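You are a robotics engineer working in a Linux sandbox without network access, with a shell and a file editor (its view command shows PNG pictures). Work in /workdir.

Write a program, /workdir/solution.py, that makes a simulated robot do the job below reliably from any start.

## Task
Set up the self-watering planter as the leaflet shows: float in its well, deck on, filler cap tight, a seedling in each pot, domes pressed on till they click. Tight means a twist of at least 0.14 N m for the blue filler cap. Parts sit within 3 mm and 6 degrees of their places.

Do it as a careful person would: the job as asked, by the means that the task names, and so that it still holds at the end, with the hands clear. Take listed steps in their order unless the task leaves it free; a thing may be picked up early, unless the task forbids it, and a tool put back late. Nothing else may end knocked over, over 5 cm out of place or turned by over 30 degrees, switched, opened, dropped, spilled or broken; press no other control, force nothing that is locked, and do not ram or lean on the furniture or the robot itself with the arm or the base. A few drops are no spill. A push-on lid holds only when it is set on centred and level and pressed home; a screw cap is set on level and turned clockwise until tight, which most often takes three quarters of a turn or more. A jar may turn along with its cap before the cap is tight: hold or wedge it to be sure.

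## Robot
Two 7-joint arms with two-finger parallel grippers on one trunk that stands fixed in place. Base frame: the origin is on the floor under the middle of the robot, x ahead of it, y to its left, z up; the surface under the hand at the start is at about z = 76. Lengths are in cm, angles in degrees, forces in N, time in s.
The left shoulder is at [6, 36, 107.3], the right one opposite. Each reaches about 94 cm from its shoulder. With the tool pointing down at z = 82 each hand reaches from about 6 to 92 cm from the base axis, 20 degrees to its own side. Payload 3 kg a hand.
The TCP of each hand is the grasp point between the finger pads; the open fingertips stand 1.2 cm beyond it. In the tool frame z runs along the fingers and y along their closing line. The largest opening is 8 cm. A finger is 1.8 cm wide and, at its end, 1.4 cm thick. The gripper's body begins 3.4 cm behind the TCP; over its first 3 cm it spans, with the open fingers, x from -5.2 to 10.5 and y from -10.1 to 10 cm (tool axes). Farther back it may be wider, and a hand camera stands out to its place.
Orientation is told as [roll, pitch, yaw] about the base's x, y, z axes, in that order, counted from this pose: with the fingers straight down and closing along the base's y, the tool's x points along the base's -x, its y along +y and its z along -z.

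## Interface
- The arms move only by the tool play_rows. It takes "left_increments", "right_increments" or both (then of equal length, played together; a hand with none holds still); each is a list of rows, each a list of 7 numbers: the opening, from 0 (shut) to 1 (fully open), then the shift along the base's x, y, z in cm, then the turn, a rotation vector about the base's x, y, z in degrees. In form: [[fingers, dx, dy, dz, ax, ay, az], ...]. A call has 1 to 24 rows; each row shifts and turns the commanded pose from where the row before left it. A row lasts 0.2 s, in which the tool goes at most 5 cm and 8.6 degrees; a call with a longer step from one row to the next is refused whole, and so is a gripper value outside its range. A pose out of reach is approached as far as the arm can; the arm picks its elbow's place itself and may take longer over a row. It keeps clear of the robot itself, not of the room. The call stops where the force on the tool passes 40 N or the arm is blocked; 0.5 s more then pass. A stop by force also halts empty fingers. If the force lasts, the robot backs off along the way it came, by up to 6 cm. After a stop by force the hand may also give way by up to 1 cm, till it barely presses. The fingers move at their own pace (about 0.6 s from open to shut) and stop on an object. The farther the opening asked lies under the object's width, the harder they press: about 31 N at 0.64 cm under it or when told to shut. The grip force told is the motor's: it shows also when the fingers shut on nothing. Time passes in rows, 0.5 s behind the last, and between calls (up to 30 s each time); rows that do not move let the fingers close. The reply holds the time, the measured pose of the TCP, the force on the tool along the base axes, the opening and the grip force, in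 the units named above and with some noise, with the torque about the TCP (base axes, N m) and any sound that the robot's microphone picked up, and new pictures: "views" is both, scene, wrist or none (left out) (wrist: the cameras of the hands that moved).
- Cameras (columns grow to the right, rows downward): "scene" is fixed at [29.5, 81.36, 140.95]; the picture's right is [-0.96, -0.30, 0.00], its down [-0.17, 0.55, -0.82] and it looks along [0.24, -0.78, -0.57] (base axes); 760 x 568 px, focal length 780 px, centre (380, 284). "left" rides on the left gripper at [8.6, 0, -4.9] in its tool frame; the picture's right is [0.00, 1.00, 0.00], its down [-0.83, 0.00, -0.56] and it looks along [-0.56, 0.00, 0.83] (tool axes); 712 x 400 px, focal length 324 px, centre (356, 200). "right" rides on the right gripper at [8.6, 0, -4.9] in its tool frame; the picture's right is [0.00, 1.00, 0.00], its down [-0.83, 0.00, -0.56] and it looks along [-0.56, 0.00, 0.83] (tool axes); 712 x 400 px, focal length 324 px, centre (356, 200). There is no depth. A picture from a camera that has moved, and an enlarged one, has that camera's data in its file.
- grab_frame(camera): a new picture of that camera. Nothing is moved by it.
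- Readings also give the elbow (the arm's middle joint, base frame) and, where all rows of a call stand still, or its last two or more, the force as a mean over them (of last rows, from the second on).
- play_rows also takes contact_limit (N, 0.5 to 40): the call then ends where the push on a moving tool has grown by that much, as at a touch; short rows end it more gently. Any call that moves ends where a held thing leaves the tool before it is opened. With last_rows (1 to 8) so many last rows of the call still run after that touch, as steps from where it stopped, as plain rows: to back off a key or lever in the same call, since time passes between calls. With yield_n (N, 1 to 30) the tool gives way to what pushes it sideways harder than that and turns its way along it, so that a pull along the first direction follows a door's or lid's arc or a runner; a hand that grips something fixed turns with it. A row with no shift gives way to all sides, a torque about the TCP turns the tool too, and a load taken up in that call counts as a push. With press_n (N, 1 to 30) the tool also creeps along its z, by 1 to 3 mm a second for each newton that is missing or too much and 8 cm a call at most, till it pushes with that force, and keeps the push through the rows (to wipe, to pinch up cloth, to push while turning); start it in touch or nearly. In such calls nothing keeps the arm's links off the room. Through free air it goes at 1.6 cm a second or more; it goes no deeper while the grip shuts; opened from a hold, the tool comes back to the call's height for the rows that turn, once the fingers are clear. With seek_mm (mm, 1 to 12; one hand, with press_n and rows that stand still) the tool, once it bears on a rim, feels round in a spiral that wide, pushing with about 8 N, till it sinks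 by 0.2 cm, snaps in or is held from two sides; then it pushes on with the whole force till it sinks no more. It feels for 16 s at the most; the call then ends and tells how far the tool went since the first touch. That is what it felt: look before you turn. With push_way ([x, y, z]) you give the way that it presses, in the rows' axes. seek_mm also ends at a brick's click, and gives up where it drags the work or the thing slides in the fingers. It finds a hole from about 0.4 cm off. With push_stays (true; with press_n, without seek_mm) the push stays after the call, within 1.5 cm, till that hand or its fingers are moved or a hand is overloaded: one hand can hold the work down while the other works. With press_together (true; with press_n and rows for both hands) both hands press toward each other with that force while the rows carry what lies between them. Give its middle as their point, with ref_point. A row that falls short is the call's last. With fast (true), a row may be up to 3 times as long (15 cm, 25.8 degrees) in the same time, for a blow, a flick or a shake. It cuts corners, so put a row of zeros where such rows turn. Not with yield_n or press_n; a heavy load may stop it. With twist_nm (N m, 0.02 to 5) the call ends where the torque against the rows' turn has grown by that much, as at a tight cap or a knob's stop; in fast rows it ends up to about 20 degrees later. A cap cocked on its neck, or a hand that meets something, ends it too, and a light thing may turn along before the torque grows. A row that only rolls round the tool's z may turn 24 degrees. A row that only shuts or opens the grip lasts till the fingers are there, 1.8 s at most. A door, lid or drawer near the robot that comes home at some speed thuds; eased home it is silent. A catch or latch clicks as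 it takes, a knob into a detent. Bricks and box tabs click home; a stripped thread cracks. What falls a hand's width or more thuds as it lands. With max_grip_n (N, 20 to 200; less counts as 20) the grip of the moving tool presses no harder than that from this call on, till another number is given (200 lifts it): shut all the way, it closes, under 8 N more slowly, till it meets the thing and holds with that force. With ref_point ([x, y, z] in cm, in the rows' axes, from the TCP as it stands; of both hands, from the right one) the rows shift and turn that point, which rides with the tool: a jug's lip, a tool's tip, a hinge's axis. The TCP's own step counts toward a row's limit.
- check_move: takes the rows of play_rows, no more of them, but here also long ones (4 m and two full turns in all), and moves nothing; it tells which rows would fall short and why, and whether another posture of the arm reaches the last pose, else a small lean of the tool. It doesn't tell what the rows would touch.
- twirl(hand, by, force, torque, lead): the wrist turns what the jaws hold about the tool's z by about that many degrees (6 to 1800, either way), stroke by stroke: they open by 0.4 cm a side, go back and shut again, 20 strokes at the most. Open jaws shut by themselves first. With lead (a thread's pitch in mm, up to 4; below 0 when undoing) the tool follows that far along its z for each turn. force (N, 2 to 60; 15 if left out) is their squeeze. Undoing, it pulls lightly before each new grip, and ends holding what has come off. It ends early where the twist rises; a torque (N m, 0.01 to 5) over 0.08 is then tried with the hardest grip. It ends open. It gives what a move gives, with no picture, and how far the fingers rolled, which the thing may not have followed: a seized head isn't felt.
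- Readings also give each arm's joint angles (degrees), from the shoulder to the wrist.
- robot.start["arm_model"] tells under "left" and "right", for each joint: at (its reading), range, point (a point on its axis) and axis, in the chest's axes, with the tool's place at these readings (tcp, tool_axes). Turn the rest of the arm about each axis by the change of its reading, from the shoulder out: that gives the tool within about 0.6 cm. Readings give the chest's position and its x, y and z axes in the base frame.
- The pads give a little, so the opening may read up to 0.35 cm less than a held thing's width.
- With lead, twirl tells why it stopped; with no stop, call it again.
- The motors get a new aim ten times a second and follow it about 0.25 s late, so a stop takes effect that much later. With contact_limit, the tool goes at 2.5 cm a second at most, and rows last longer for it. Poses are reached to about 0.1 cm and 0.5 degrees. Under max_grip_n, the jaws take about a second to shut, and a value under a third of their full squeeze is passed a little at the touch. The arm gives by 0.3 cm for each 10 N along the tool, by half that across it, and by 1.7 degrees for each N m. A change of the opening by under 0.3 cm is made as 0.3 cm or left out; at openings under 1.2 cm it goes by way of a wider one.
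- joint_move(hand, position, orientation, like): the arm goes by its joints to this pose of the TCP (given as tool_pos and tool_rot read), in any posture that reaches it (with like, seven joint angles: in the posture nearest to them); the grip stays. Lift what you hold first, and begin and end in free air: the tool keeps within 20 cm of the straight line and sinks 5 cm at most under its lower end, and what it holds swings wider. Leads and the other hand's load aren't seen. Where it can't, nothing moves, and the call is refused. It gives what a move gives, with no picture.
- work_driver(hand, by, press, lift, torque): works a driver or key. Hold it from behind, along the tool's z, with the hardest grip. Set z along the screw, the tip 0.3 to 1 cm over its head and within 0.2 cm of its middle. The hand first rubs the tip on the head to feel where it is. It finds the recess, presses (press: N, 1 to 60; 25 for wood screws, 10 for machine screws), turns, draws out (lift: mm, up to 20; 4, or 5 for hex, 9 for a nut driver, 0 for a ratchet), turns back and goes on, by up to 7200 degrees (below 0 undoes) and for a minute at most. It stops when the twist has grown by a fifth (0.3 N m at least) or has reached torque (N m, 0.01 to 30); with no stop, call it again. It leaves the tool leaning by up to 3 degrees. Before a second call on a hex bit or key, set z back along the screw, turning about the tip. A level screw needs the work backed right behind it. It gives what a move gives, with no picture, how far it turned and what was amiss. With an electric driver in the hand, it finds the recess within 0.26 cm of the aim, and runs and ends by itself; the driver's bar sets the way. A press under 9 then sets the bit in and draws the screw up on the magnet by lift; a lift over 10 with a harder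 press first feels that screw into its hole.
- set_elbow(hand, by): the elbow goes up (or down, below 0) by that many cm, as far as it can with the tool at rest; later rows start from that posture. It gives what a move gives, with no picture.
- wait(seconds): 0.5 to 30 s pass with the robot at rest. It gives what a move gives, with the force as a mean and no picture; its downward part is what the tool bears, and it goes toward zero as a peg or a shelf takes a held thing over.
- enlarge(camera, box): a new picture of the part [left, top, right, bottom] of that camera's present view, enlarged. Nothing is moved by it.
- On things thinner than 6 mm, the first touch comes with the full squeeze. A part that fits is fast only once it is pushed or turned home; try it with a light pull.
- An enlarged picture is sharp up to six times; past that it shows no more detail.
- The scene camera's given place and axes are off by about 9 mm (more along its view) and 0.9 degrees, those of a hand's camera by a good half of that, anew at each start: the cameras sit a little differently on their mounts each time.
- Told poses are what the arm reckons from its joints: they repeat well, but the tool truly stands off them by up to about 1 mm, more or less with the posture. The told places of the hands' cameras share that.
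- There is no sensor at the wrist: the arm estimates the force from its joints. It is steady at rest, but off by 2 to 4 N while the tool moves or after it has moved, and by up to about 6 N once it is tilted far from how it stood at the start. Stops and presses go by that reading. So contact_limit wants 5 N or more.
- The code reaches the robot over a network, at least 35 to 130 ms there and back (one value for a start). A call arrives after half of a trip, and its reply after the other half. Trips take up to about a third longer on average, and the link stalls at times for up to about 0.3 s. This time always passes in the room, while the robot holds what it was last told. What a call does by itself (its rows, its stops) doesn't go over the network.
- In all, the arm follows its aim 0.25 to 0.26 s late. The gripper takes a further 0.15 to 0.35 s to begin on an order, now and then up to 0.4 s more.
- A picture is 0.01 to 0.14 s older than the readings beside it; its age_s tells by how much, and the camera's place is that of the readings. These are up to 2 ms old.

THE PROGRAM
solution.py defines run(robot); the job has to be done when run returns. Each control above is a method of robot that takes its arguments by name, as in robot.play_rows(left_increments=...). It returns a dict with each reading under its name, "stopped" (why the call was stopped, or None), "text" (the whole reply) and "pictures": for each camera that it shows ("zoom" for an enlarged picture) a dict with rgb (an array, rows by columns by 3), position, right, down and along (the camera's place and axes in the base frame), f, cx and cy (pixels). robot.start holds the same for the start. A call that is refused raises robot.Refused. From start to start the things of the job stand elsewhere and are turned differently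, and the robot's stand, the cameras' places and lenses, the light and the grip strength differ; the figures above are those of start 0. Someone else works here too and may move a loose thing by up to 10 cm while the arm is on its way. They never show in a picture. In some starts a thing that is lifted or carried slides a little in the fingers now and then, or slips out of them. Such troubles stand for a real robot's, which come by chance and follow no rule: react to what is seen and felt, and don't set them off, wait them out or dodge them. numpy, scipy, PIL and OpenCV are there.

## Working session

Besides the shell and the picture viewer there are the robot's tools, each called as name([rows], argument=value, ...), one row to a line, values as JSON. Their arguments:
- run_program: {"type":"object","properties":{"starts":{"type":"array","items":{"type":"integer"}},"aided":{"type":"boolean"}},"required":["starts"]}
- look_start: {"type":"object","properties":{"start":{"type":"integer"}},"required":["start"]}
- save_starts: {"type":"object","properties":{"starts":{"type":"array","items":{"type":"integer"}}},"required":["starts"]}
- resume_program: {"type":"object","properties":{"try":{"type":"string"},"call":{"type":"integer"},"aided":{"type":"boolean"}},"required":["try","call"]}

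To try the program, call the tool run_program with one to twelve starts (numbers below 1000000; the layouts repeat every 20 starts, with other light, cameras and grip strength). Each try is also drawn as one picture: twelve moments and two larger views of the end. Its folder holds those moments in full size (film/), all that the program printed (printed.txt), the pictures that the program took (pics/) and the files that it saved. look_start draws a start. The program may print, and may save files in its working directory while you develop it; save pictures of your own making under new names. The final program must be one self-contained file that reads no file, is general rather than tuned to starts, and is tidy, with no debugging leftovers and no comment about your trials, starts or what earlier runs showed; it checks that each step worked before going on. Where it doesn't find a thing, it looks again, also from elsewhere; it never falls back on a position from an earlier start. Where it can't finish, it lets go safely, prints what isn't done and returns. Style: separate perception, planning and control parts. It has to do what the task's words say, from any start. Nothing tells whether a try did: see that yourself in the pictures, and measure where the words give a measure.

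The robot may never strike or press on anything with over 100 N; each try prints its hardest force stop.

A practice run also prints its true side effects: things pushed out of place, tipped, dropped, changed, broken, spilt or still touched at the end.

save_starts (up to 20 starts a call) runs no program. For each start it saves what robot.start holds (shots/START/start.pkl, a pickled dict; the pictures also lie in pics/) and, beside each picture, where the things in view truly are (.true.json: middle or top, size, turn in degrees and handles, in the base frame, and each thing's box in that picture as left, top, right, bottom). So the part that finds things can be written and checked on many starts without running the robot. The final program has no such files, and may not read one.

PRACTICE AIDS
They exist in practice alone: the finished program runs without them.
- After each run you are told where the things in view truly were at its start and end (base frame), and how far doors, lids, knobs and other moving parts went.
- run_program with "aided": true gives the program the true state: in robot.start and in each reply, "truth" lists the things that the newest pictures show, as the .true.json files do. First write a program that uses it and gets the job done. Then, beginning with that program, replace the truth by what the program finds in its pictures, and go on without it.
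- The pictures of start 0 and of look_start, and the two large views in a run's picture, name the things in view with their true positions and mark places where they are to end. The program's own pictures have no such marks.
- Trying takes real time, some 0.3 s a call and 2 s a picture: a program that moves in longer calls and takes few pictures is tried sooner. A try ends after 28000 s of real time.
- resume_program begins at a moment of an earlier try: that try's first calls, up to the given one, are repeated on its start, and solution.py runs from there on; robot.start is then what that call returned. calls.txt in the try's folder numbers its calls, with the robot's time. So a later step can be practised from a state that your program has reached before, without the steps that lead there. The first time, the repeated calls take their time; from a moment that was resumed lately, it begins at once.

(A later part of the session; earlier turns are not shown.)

run_program(starts=[6,7,9,12,15,17,18], aided=true)

```text
start 6: the program ran to its end; ended at 445 s after 258 calls; force stops 0; side effects: none; picture: runs/043_start6/film.png
truly, at the start (base frame, cm): white planter trough middle [49.1, -5.2, 80.0], turned 93.0 degrees; cork float middle [68.9, -19.3, 78.8], turned 64.0 degrees; green planter deck middle [62.3, -5.0, 79.3], turned -90.0 degrees; small clay pot middle [49.3, 21.2, 79.1], turned -90.0 degrees; basil seedling plug middle [41.0, 13.5, 77.6], turned -91.0 degrees; small clay pot middle [56.5, 21.2, 79.1], turned -90.0 degrees; basil seedling plug middle [56.5, 14.0, 80.4], turned -90.0 degrees; small clay pot middle [63.7, 21.2, 79.1], turned -90.0 degrees; basil seedling plug middle [63.7, 14.0, 80.4], turned -90.0 degrees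; clear dome middle [51.1, -28.7, 79.4], turned 20.0 degrees; clear dome middle [59.4, -24.9, 79.4], turned 92.0 degrees; clear dome middle [67.2, -33.8, 79.0], turned -176.0 degrees; blue filler cap middle [68.8, -26.4, 76.7], turned 106.0 degrees; planter leaflet middle [76.4, 15.6, 89.3], turned -90.0 degrees; potting work board middle [56.5, -5.0, 77.1], turned -90.0 degrees; soda stand head middle [83.0, -13.0, 114.5], slid to 0.0 (shut 0.0, open 15.0)
truly, at the end (base frame, cm): white planter trough middle [49.1, -5.2, 80.0], turned 93.0 degrees; cork float middle [48.6, 5.2, 80.7], turned 128.0 degrees; green planter deck middle [62.6, -4.6, 80.7], turned -45.0 degrees; small clay pot middle [49.3, 21.2, 79.1], turned -90.0 degrees; basil seedling plug middle [41.0, 13.5, 77.6], turned -91.0 degrees; basil seedling plug middle [56.5, 14.0, 80.4], turned -90.0 degrees; basil seedling plug middle [63.7, 14.0, 80.4], turned -90.0 degrees; clear dome middle [51.1, -28.7, 79.4], turned 20.0 degrees; clear dome middle [59.4, -24.9, 79.4], turned 92.0 degrees; clear dome middle [67.2, -33.8, 79.0], turned -176.0 degrees; blue filler cap middle [68.8, -26.4, 76.7], turned 106.0 degrees; soda stand head middle [83.0, -13.0, 114.5], slid to 0.0 (shut 0.0, open 15.0); soda siphon stand gas button middle [83.0, -13.0, 117.0], slid to -0.0 (shut 0.0, open 0.6); planter leaflet middle [76.4, 15.6, 89.3], turned -90.0 degrees; potting work board middle [56.5, -5.0, 77.1], turned -90.0 degrees; soda siphon stand middle [86.3, -13.0, 98.0], turned -90.0 degrees
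truly, parts that move: soda stand head slides from 0 (shut) to 150 (open) mm: 0 at the start, 0 to 0 on the way, 0 at the end; lighter trigger slides from 0 (shut) to 3 (open) mm: -0 at the start, -0 to -0 on the way, -0 at the end; soda siphon stand gas button slides from 0 (shut) to 6 (open) mm: -0 at the start, -0 to -0 on the way, -0 at the end; coffee mill crank turns from 0 (shut) to 360 (open) degrees: 0 at the start, 0 to 0 on the way, 0 at the end
121 To put the float in its well: the float was dropped on purpose.
184 To put the deck on: the deck slipped out of the fingers.
217 To put the deck on: the fingers did not shut on the deck as they should.
234 To put the deck on: the deck is not to be found.
246 To put the deck on: the deck is not to be found.
258 To put the deck on: the deck is not to be found.
dev abort
calls 258 pictures 75 sim 445 real 668 cpu 195

start 7: the program ran to its end; ended at 1108 s after 709 calls; force stops 0; side effects: none; picture: runs/043_start7/film.png
truly, at the start (base frame, cm): white planter trough middle [51.3, 10.0, 80.0], turned -90.0 degrees; cork float middle [53.8, -9.8, 79.9], turned 79.0 degrees; green planter deck middle [62.3, 10.0, 79.3], turned -90.0 degrees; small clay pot middle [46.7, 37.8, 79.1], turned 87.0 degrees; basil seedling plug middle [49.3, 29.0, 80.4], turned -90.0 degrees; small clay pot middle [56.5, 36.2, 79.1], turned -90.0 degrees; basil seedling plug middle [56.5, 29.0, 80.4], turned -90.0 degrees; small clay pot middle [63.7, 36.2, 79.1], turned -90.0 degrees; basil seedling plug middle [63.7, 29.0, 80.4], turned -90.0 degrees; clear dome middle [47.2, -21.8, 78.9], turned 78.0 degrees; clear dome middle [61.0, -14.5, 79.4], turned -62.0 degrees; clear dome middle [69.8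, -17.4, 78.3], turned 169.0 degrees; blue filler cap middle [68.6, -7.1, 76.7], turned 160.0 degrees; coffee pot middle [57.0, -31.3, 80.5], turned 90.0 degrees; planter leaflet middle [76.4, 30.6, 89.3], turned -90.0 degrees; potting work board middle [56.5, 10.0, 77.1], turned -90.0 degrees
truly, at the end (base frame, cm): white planter trough middle [51.4, 10.0, 80.0], turned -90.0 degrees; green planter deck middle [51.5, 9.9, 83.4], turned -90.0 degrees; small clay pot middle [51.5, 18.7, 81.9], turned 100.0 degrees; basil seedling plug middle [51.4, 12.3, 83.6], turned -91.0 degrees; small clay pot middle [51.4, 12.3, 81.9], turned -91.0 degrees; basil seedling plug middle [51.4, 18.6, 83.6], turned -91.0 degrees; small clay pot middle [51.5, 5.8, 81.9], turned -107.0 degrees; basil seedling plug middle [51.5, 5.7, 83.6], turned -78.0 degrees; clear dome middle [51.4, 12.3, 86.3], turned 49.0 degrees; clear dome middle [51.5, 18.7, 86.3], turned -62.0 degrees; clear dome middle [51.5, 5.8, 86.3], turned -170.0 degrees; blue filler cap middle [51.4, -0.5, 84.1], turned 160.0 degrees; music box lid middle [56.8, -68.0, 84.0], turned to -0.0 degrees (shut 0.0, open 100.0); music box middle [57.0, -68.0, 79.7], turned -90.0 degrees; music box crank middle [58.0, -70.7, 80.0], turned to 0.0 degrees (shut 0.0, open 360.0); candle snuffer middle [57.7, 71.3, 78.2], turned -92.0 degrees
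truly, parts that move: music box lid turns from 0 (shut) to 100 (open) degrees: -0 at the start, -0 to -0 on the way, -0 at the end; soda stand head slides from 0 (shut) to 150 (open) mm: 0 at the start, 0 to 0 on the way, 0 at the end; coffee mill crank turns from 0 (shut) to 360 (open) degrees: 0 at the start, 0 to 0 on the way, 0 at the end; soda siphon stand gas button slides from 0 (shut) to 6 (open) mm: -0 at the start, -0 to -0 on the way, -0 at the end; music box crank turns from 0 (shut) to 360 (open) degrees: 0 at the start, 0 to 0 on the way, 0 at the end
179 To screw the filler cap tight: the filler cap was dropped on purpose.
329 To put pot 3 in: the pot was dropped on purpose.
446 To put seedling 3 in: the seedling was dropped on purpose.
589 To press dome 3 on: the dome was dropped on purpose.
709 The planter is set up.
calls 709 pictures 168 sim 1108 real 1526 cpu 134

start 9: the program ran to its end; ended at 1598 s after 943 calls; force stops 0; side effects: none; picture: runs/043_start9/film.png
truly, at the start (base frame, cm): white planter trough middle [49.9, -4.4, 79.9], turned -140.0 degrees; cork float middle [77.9, -13.4, 78.8], turned 48.0 degrees; green planter deck middle [67.3, 0.0, 79.3], turned -90.0 degrees; small clay pot middle [54.3, 26.2, 79.1], turned -90.0 degrees; basil seedling plug middle [55.4, 20.0, 80.4], turned -40.0 degrees; small clay pot middle [61.2, 29.2, 79.1], turned 31.0 degrees; basil seedling plug middle [63.0, 20.2, 80.4], turned -6.0 degrees; small clay pot middle [68.7, 26.2, 79.1], turned -90.0 degrees; basil seedling plug middle [68.7, 19.0, 80.4], turned -90.0 degrees; clear dome middle [52.6, -26.5, 79.4], turned -15.0 degrees; clear dome middle [76.8, -23.1, 78.3], turned -27.0 degrees; clear dome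 middle [66.5, -24.2, 79.4], turned -95.0 degrees; blue filler cap middle [57.0, -18.8, 77.8], turned -90.0 degrees; planter leaflet middle [81.4, 20.6, 89.3], turned -90.0 degrees; soda stand head middle [88.0, -8.0, 114.5], slid to 0.0 (shut 0.0, open 15.0); potting work board middle [61.5, 0.0, 77.1], turned -90.0 degrees
truly, at the end (base frame, cm): white planter trough middle [55.2, -1.4, 80.0], turned -90.0 degrees; green planter deck middle [55.1, -1.5, 83.4], turned -90.0 degrees; small clay pot middle [55.0, 7.3, 81.9], turned -59.0 degrees; basil seedling plug middle [55.0, -5.6, 83.6], turned -1.0 degrees; small clay pot middle [55.1, -5.5, 81.9], turned 23.0 degrees; basil seedling plug middle [54.9, 0.9, 83.6], turned -13.0 degrees; small clay pot middle [55.0, 0.9, 81.9], turned -60.0 degrees; basil seedling plug middle [54.9, 7.4, 83.6], turned -91.0 degrees; clear dome middle [55.0, 7.3, 86.3], turned 2.0 degrees; clear dome middle [55.0, 0.9, 86.3], turned 20.0 degrees; clear dome middle [55.1, -5.5, 86.3], turned 154.0 degrees; blue filler cap middle [55.2, -11.9, 84.1], turned -28.0 degrees; lighter trigger middle [56.5, 65.6, 78.8], slid to -0.0 (shut 0.0, open 0.3); candle lighter middle [56.3, 64.1, 77.2], turned -100.0 degrees; coffee pot middle [61.7, -40.5, 80.5], turned 94.0 degrees; candle snuffer middle [62.7, 61.3, 78.2], turned -92.0 degrees
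truly, parts that move: soda stand head slides from 0 (shut) to 150 (open) mm: 0 at the start, 0 to 0 on the way, 0 at the end; music box lid turns from 0 (shut) to 100 (open) degrees: -0 at the start, -0 to -0 on the way, -0 at the end; coffee mill crank turns from 0 (shut) to 360 (open) degrees: 0 at the start, 0 to 0 on the way, 0 at the end; soda siphon stand gas button slides from 0 (shut) to 6 (open) mm: -0 at the start, -0 to -0 on the way, -0 at the end; lighter trigger slides from 0 (shut) to 3 (open) mm: -0 at the start, -0 to -0 on the way, -0 at the end
145 To put the float in its well: the float was dropped on purpose.
315 To put pot 2 in: the pot was dropped on purpose.
340 To put pot 2 in: a seedling is no longer where it was seen.
394 To put pot 3 in: a seedling is no longer where it was seen.
488 To put seedling 1 in: the seedling was dropped on purpose.
597 To put seedling 3 in: the seedling does not sit as it should.
626 To press dome 1 on: the dome was dropped on purpose.
779 To press dome 3 on: the hand touched something on its way to the dome.
815 To press dome 3 on: the hand touched something on its way to the dome.
848 To press dome 3 on: the hand touched something on its way to the dome.
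943 The planter is set up.
calls 943 pictures 236 sim 1598 real 1957 cpu 198

start 12: the program ran to its end; ended at 1147 s after 743 calls; force stops 0; side effects: none; picture: runs/043_start12/film.png
truly, at the start (base frame, cm): white planter trough middle [63.1, 4.9, 80.0], turned -107.0 degrees; cork float middle [79.9, -27.0, 78.8], turned 103.0 degrees; green planter deck middle [77.3, 5.0, 79.3], turned -90.0 degrees; small clay pot middle [62.5, 32.5, 79.1], turned -124.0 degrees; basil seedling plug middle [64.3, 24.0, 80.4], turned -90.0 degrees; small clay pot middle [74.1, 38.9, 78.0], turned -18.0 degrees; basil seedling plug middle [71.5, 24.0, 80.4], turned -90.0 degrees; small clay pot middle [78.7, 31.2, 79.1], turned -90.0 degrees; basil seedling plug middle [76.9, 21.8, 80.4], turned -3.0 degrees; clear dome middle [61.8, -16.9, 79.4], turned -47.0 degrees; clear dome middle [87.7, -24.0, 78.3], turned 133.0 degrees; clear dome middle [84.9, -14.5, 78.3], turned -29.0 degrees; blue filler cap middle [70.6, -13.5, 77.8], turned 55.0 degrees; coffee pot middle [72.0, -36.3, 80.5], turned 90.0 degrees; soda stand head middle [98.0, -3.0, 114.5], slid to 0.0 (shut 0.0, open 15.0); soda siphon stand gas button middle [98.0, -3.0, 117.0], slid to -0.0 (shut 0.0, open 0.6)
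truly, at the end (base frame, cm): white planter trough middle [65.2, 4.9, 80.0], turned -92.0 degrees; green planter deck middle [65.2, 4.8, 83.4], turned -92.0 degrees; small clay pot middle [65.6, 13.5, 81.9], turned -109.0 degrees; basil seedling plug middle [65.0, 0.8, 83.6], turned -90.0 degrees; small clay pot middle [65.1, 0.8, 81.9], turned 101.0 degrees; basil seedling plug middle [65.4, 7.1, 83.6], turned -90.0 degrees; small clay pot middle [65.4, 7.2, 81.9], turned -62.0 degrees; basil seedling plug middle [65.5, 13.5, 83.6], turned -3.0 degrees; clear dome middle [65.6, 13.5, 86.3], turned -62.0 degrees; clear dome middle [65.4, 7.2, 86.3], turned -153.0 degrees; clear dome middle [65.1, 0.8, 86.3], turned 43.0 degrees; blue filler cap middle [64.8, -5.6, 84.1], turned 55.0 degrees
truly, parts that move: soda stand head slides from 0 (shut) to 150 (open) mm: 0 at the start, 0 to 0 on the way, 0 at the end; soda siphon stand gas button slides from 0 (shut) to 6 (open) mm: -0 at the start, -0 to -0 on the way, -0 at the end; coffee mill crank turns from 0 (shut) to 360 (open) degrees: 0 at the start, 0 to 0 on the way, 0 at the end; lighter trigger slides from 0 (shut) to 3 (open) mm: -0 at the start, -0 to -0 on the way, -0 at the end
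176 To put the deck on: the deck was dropped on purpose.
292 To put pot 1 in: the pot was dropped on purpose.
459 To put seedling 2 in: the seedling was dropped on purpose.
591 To press dome 2 on: the dome was dropped on purpose.
743 The planter is set up.
calls 743 pictures 175 sim 1146 real 1499 cpu 133

start 15: the program ran to its end; ended at 1202 s after 742 calls; force stops 0; side effects: none; picture: runs/043_start15/film.png
truly, at the start (base frame, cm): white planter trough middle [61.3, -10.0, 80.0], turned -90.0 degrees; cork float middle [81.6, -29.2, 78.8], turned 88.0 degrees; green planter deck middle [72.3, -10.0, 79.3], turned -90.0 degrees; small clay pot middle [56.9, 17.2, 79.1], turned 52.0 degrees; basil seedling plug middle [51.4, 5.9, 77.6], turned -89.0 degrees; small clay pot middle [66.5, 16.2, 79.1], turned -90.0 degrees; basil seedling plug middle [66.5, 9.0, 80.4], turned -90.0 degrees; small clay pot middle [73.7, 16.2, 79.1], turned -90.0 degrees; basil seedling plug middle [73.7, 9.0, 80.4], turned -90.0 degrees; clear dome middle [49.4, -30.6, 78.3], turned 16.0 degrees; clear dome middle [64.1, -37.6, 79.4], turned -52.0 degrees; clear dome middle [78.9, -34.5, 78.3], turned -98.0 degrees; blue filler cap middle [80.3, -23.5, 76.7], turned -154.0 degrees; planter leaflet middle [86.4, 10.6, 89.3], turned -90.0 degrees; potting work board middle [66.5, -10.0, 77.1], turned -90.0 degrees; coffee pot middle [67.0, -51.3, 80.5], turned 90.0 degrees
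truly, at the end (base frame, cm): white planter trough middle [61.4, -10.0, 80.0], turned -90.0 degrees; green planter deck middle [61.4, -10.1, 83.4], turned -90.0 degrees; small clay pot middle [61.3, -1.2, 81.9], turned 52.0 degrees; basil seedling plug middle [61.2, -14.2, 83.6], turned 16.0 degrees; small clay pot middle [61.3, -7.6, 81.9], turned -90.0 degrees; basil seedling plug middle [61.3, -7.6, 83.6], turned -105.0 degrees; small clay pot middle [61.3, -14.1, 81.9], turned -100.0 degrees; basil seedling plug middle [61.2, -1.2, 83.6], turned -91.0 degrees; clear dome middle [61.3, -14.1, 86.3], turned 70.0 degrees; clear dome middle [61.3, -7.6, 86.3], turned -52.0 degrees; clear dome middle [61.3, -1.2, 86.3], turned -97.0 degrees; blue filler cap middle [61.4, -20.5, 84.1], turned -156.0 degrees; lighter trigger middle [61.5, 55.6, 78.8], slid to -0.0 (shut 0.0, open 0.3); candle lighter middle [61.3, 54.1, 77.2], turned -100.0 degrees; coffee pot middle [67.0, -51.3, 80.5], turned 90.0 degrees
truly, parts that move: lighter trigger slides from 0 (shut) to 3 (open) mm: -0 at the start, -0 to -0 on the way, -0 at the end; soda stand head slides from 0 (shut) to 150 (open) mm: 0 at the start, 0 to 0 on the way, 0 at the end; coffee mill crank turns from 0 (shut) to 360 (open) degrees: 0 at the start, 0 to 0 on the way, 0 at the end; soda siphon stand gas button slides from 0 (shut) to 6 (open) mm: -0 at the start, -0 to -0 on the way, -0 at the end
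173 To screw the filler cap tight: the filler cap was dropped on purpose.
322 To put pot 3 in: the pot was dropped on purpose.
390 To put seedling 1 in: the seedling was dropped on purpose.
619 To press dome 3 on: the dome was dropped on purpose.
742 The planter is set up.
calls 742 pictures 173 sim 1202 real 1520 cpu 148

start 17: the program ran to its end; ended at 1201 s after 759 calls; force stops 0; side effects: none; picture: runs/043_start17/film.png
truly, at the start (base frame, cm): white planter trough middle [51.3, 0.0, 80.0], turned -90.0 degrees; cork float middle [73.6, -2.7, 78.8], turned 111.0 degrees; green planter deck middle [62.3, 0.0, 79.3], turned -90.0 degrees; small clay pot middle [43.2, 30.7, 78.0], turned 70.0 degrees; basil seedling plug middle [50.5, 19.9, 80.4], turned -96.0 degrees; small clay pot middle [56.8, 28.4, 79.1], turned 33.0 degrees; basil seedling plug middle [56.5, 19.0, 80.4], turned -90.0 degrees; small clay pot middle [63.7, 26.2, 79.1], turned -90.0 degrees; basil seedling plug middle [63.7, 19.0, 80.4], turned -90.0 degrees; clear dome middle [49.3, -26.2, 79.4], turned -90.0 degrees; clear dome middle [66.4, -32.5, 78.3], turned -177.0 degrees; clear dome middle [68.5, -21.2, 78.9], turned -132.0 degrees; blue filler cap middle [59.3, -26.5, 77.8], turned 101.0 degrees; soda stand head middle [83.0, -8.0, 114.5], slid to 0.0 (shut 0.0, open 15.0); soda bottle middle [82.0, -21.0, 85.7], turned 90.0 degrees; soda siphon stand middle [86.3, -8.0, 98.0], turned -90.0 degrees
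truly, at the end (base frame, cm): white planter trough middle [51.3, 0.0, 80.0], turned -90.0 degrees; green planter deck middle [51.2, -0.1, 83.4], turned -90.0 degrees; small clay pot middle [51.3, 2.3, 81.9], turned 163.0 degrees; basil seedling plug middle [51.2, -4.3, 83.6], turned -49.0 degrees; small clay pot middle [51.2, -4.2, 81.9], turned 142.0 degrees; basil seedling plug middle [51.3, 2.3, 83.6], turned -104.0 degrees; small clay pot middle [51.3, 8.7, 81.9], turned -89.0 degrees; basil seedling plug middle [51.3, 8.8, 83.6], turned -90.0 degrees; clear dome middle [51.2, -4.2, 86.3], turned -63.0 degrees; clear dome middle [51.3, 2.3, 86.3], turned 169.0 degrees; clear dome middle [51.3, 8.7, 86.3], turned -146.0 degrees; blue filler cap middle [51.2, -10.5, 84.1], turned 85.0 degrees; lighter trigger middle [51.5, 65.6, 78.8], slid to -0.0 (shut 0.0, open 0.3); coffee pot middle [57.1, -45.2, 80.5], turned 90.0 degrees; candle lighter middle [51.3, 64.1, 77.2], turned -100.0 degrees; candle snuffer middle [57.7, 61.3, 78.2], turned -92.0 degrees
truly, parts that move: soda stand head slides from 0 (shut) to 150 (open) mm: 0 at the start, 0 to 0 on the way, 0 at the end; coffee mill crank turns from 0 (shut) to 360 (open) degrees: 0 at the start, 0 to 0 on the way, 0 at the end; soda siphon stand gas button slides from 0 (shut) to 6 (open) mm: -0 at the start, -0 to -0 on the way, -0 at the end; lighter trigger slides from 0 (shut) to 3 (open) mm: -0 at the start, -0 to -0 on the way, -0 at the end
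121 To put the float in its well: the float was dropped on purpose.
275 To put pot 1 in: the pot was dropped on purpose.
526 To put seedling 3 in: the seedling was dropped on purpose.
594 To press dome 1 on: the dome was dropped on purpose.
759 The planter is set up.
calls 759 pictures 178 sim 1201 real 1583 cpu 158

start 18: the program ran to its end; ended at 946 s after 592 calls; force stops 0; side effects: none; picture: runs/043_start18/film.png
truly, at the start (base frame, cm): white planter trough middle [66.3, 0.0, 80.0], turned -90.0 degrees; cork float middle [83.2, -31.1, 78.8], turned 111.0 degrees; green planter deck middle [77.3, 0.0, 79.3], turned -90.0 degrees; small clay pot middle [63.8, 29.6, 79.1], turned -168.0 degrees; basil seedling plug middle [56.9, 21.9, 77.6], turned -89.0 degrees; small clay pot middle [72.8, 25.9, 79.1], turned -91.0 degrees; basil seedling plug middle [71.5, 19.0, 80.4], turned -90.0 degrees; small clay pot middle [78.7, 26.2, 79.1], turned -90.0 degrees; basil seedling plug middle [78.7, 19.0, 80.4], turned -90.0 degrees; clear dome middle [65.1, -21.0, 79.4], turned -5.0 degrees; clear dome middle [74.0, -19.7, 79.4], turned 94.0 degrees; clear dome middle [83.3, -23.9, 79.0], turned -148.0 degrees; blue filler cap middle [86.0, -17.8, 76.7], turned 176.0 degrees; coffee pot middle [72.0, -41.3, 80.5], turned 90.0 degrees; potting work board middle [71.5, 0.0, 77.1], turned -90.0 degrees; planter leaflet middle [91.4, 20.6, 89.3], turned -90.0 degrees
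truly, at the end (base frame, cm): white planter trough middle [66.3, -0.1, 80.0], turned -91.0 degrees; green planter deck middle [66.2, -0.1, 83.4], turned -91.0 degrees; small clay pot middle [66.3, 8.7, 81.9], turned -168.0 degrees; basil seedling plug middle [66.1, 2.3, 83.6], turned 137.0 degrees; small clay pot middle [66.1, -4.1, 81.9], turned 99.0 degrees; basil seedling plug middle [74.1, 7.4, 78.7], turned 152.0 degrees; small clay pot middle [66.2, 2.3, 81.9], turned -134.0 degrees; basil seedling plug middle [66.2, 8.7, 83.6], turned -90.0 degrees; clear dome middle [65.1, -21.0, 79.4], turned -5.0 degrees; clear dome middle [74.0, -19.7, 79.4], turned 94.0 degrees; clear dome middle [83.3, -23.9, 79.0], turned -148.0 degrees; blue filler cap middle [66.1, -10.5, 84.1], turned -154.0 degrees; potting work board middle [71.5, 0.0, 77.1], turned -90.0 degrees; planter leaflet middle [91.4, 20.6, 89.3], turned -90.0 degrees; soda stand head middle [98.0, -8.0, 114.5], slid to 0.0 (shut 0.0, open 15.0)
truly, parts that move: lighter trigger slides from 0 (shut) to 3 (open) mm: -0 at the start, -0 to -0 on the way, -0 at the end; soda siphon stand gas button slides from 0 (shut) to 6 (open) mm: -0 at the start, -0 to -0 on the way, -0 at the end; soda stand head slides from 0 (shut) to 150 (open) mm: 0 at the start, 0 to 0 on the way, 0 at the end; coffee mill crank turns from 0 (shut) to 360 (open) degrees: 0 at the start, 0 to 0 on the way, 0 at the end
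147 To put the deck on: the deck was dropped on purpose.
288 To put pot 2 in: the pot was dropped on purpose.
428 To put seedling 2 in: the seedling was dropped on purpose.
507 To put seedling 3 in: no seedling can be grasped.
529 To put seedling 3 in: no seedling can be grasped.
550 To put seedling 3 in: no seedling can be grasped.
571 To put seedling 3 in: no seedling can be grasped.
592 To put seedling 3 in: no seedling can be grasped.
dev abort
calls 592 pictures 156 sim 946 real 1320 cpu 156
```

```bash
cd /workdir && ls && ls runs | tail -20 && cat build.sh && wc -l src/*
```

```text
build.sh
dev
mont.py
par.sh
pics
runs
sheet.py
shots
solution.py
src
start0
summ.py
summ.txt
v
041_start143
041_start145
041_start146
041_start150
041_start157
042_start1
042_start12
042_start15
042_start17
042_start18
042_start6
042_start7
042_start9
043_start12
043_start15
043_start17
043_start18
043_start6
043_start7
043_start9
#!/bin/bash
cd /workdir && cat src/[0-9]*.py "$@" > solution.py
   154 src/00_geometry.py
   336 src/10_parts.py
   223 src/20_views.py
    84 src/22_fit.py
   244 src/24_search.py
    63 src/26_clutter.py
   227 src/30_world.py
    99 src/40_kinematics.py
    81 src/42_hand.py
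   278 src/44_planner.py
    72 src/46_router.py
   136 src/60_arm.py
   174 src/62_mover.py
   167 src/64_handler.py
   179 src/70_job.py
  2517 total
```

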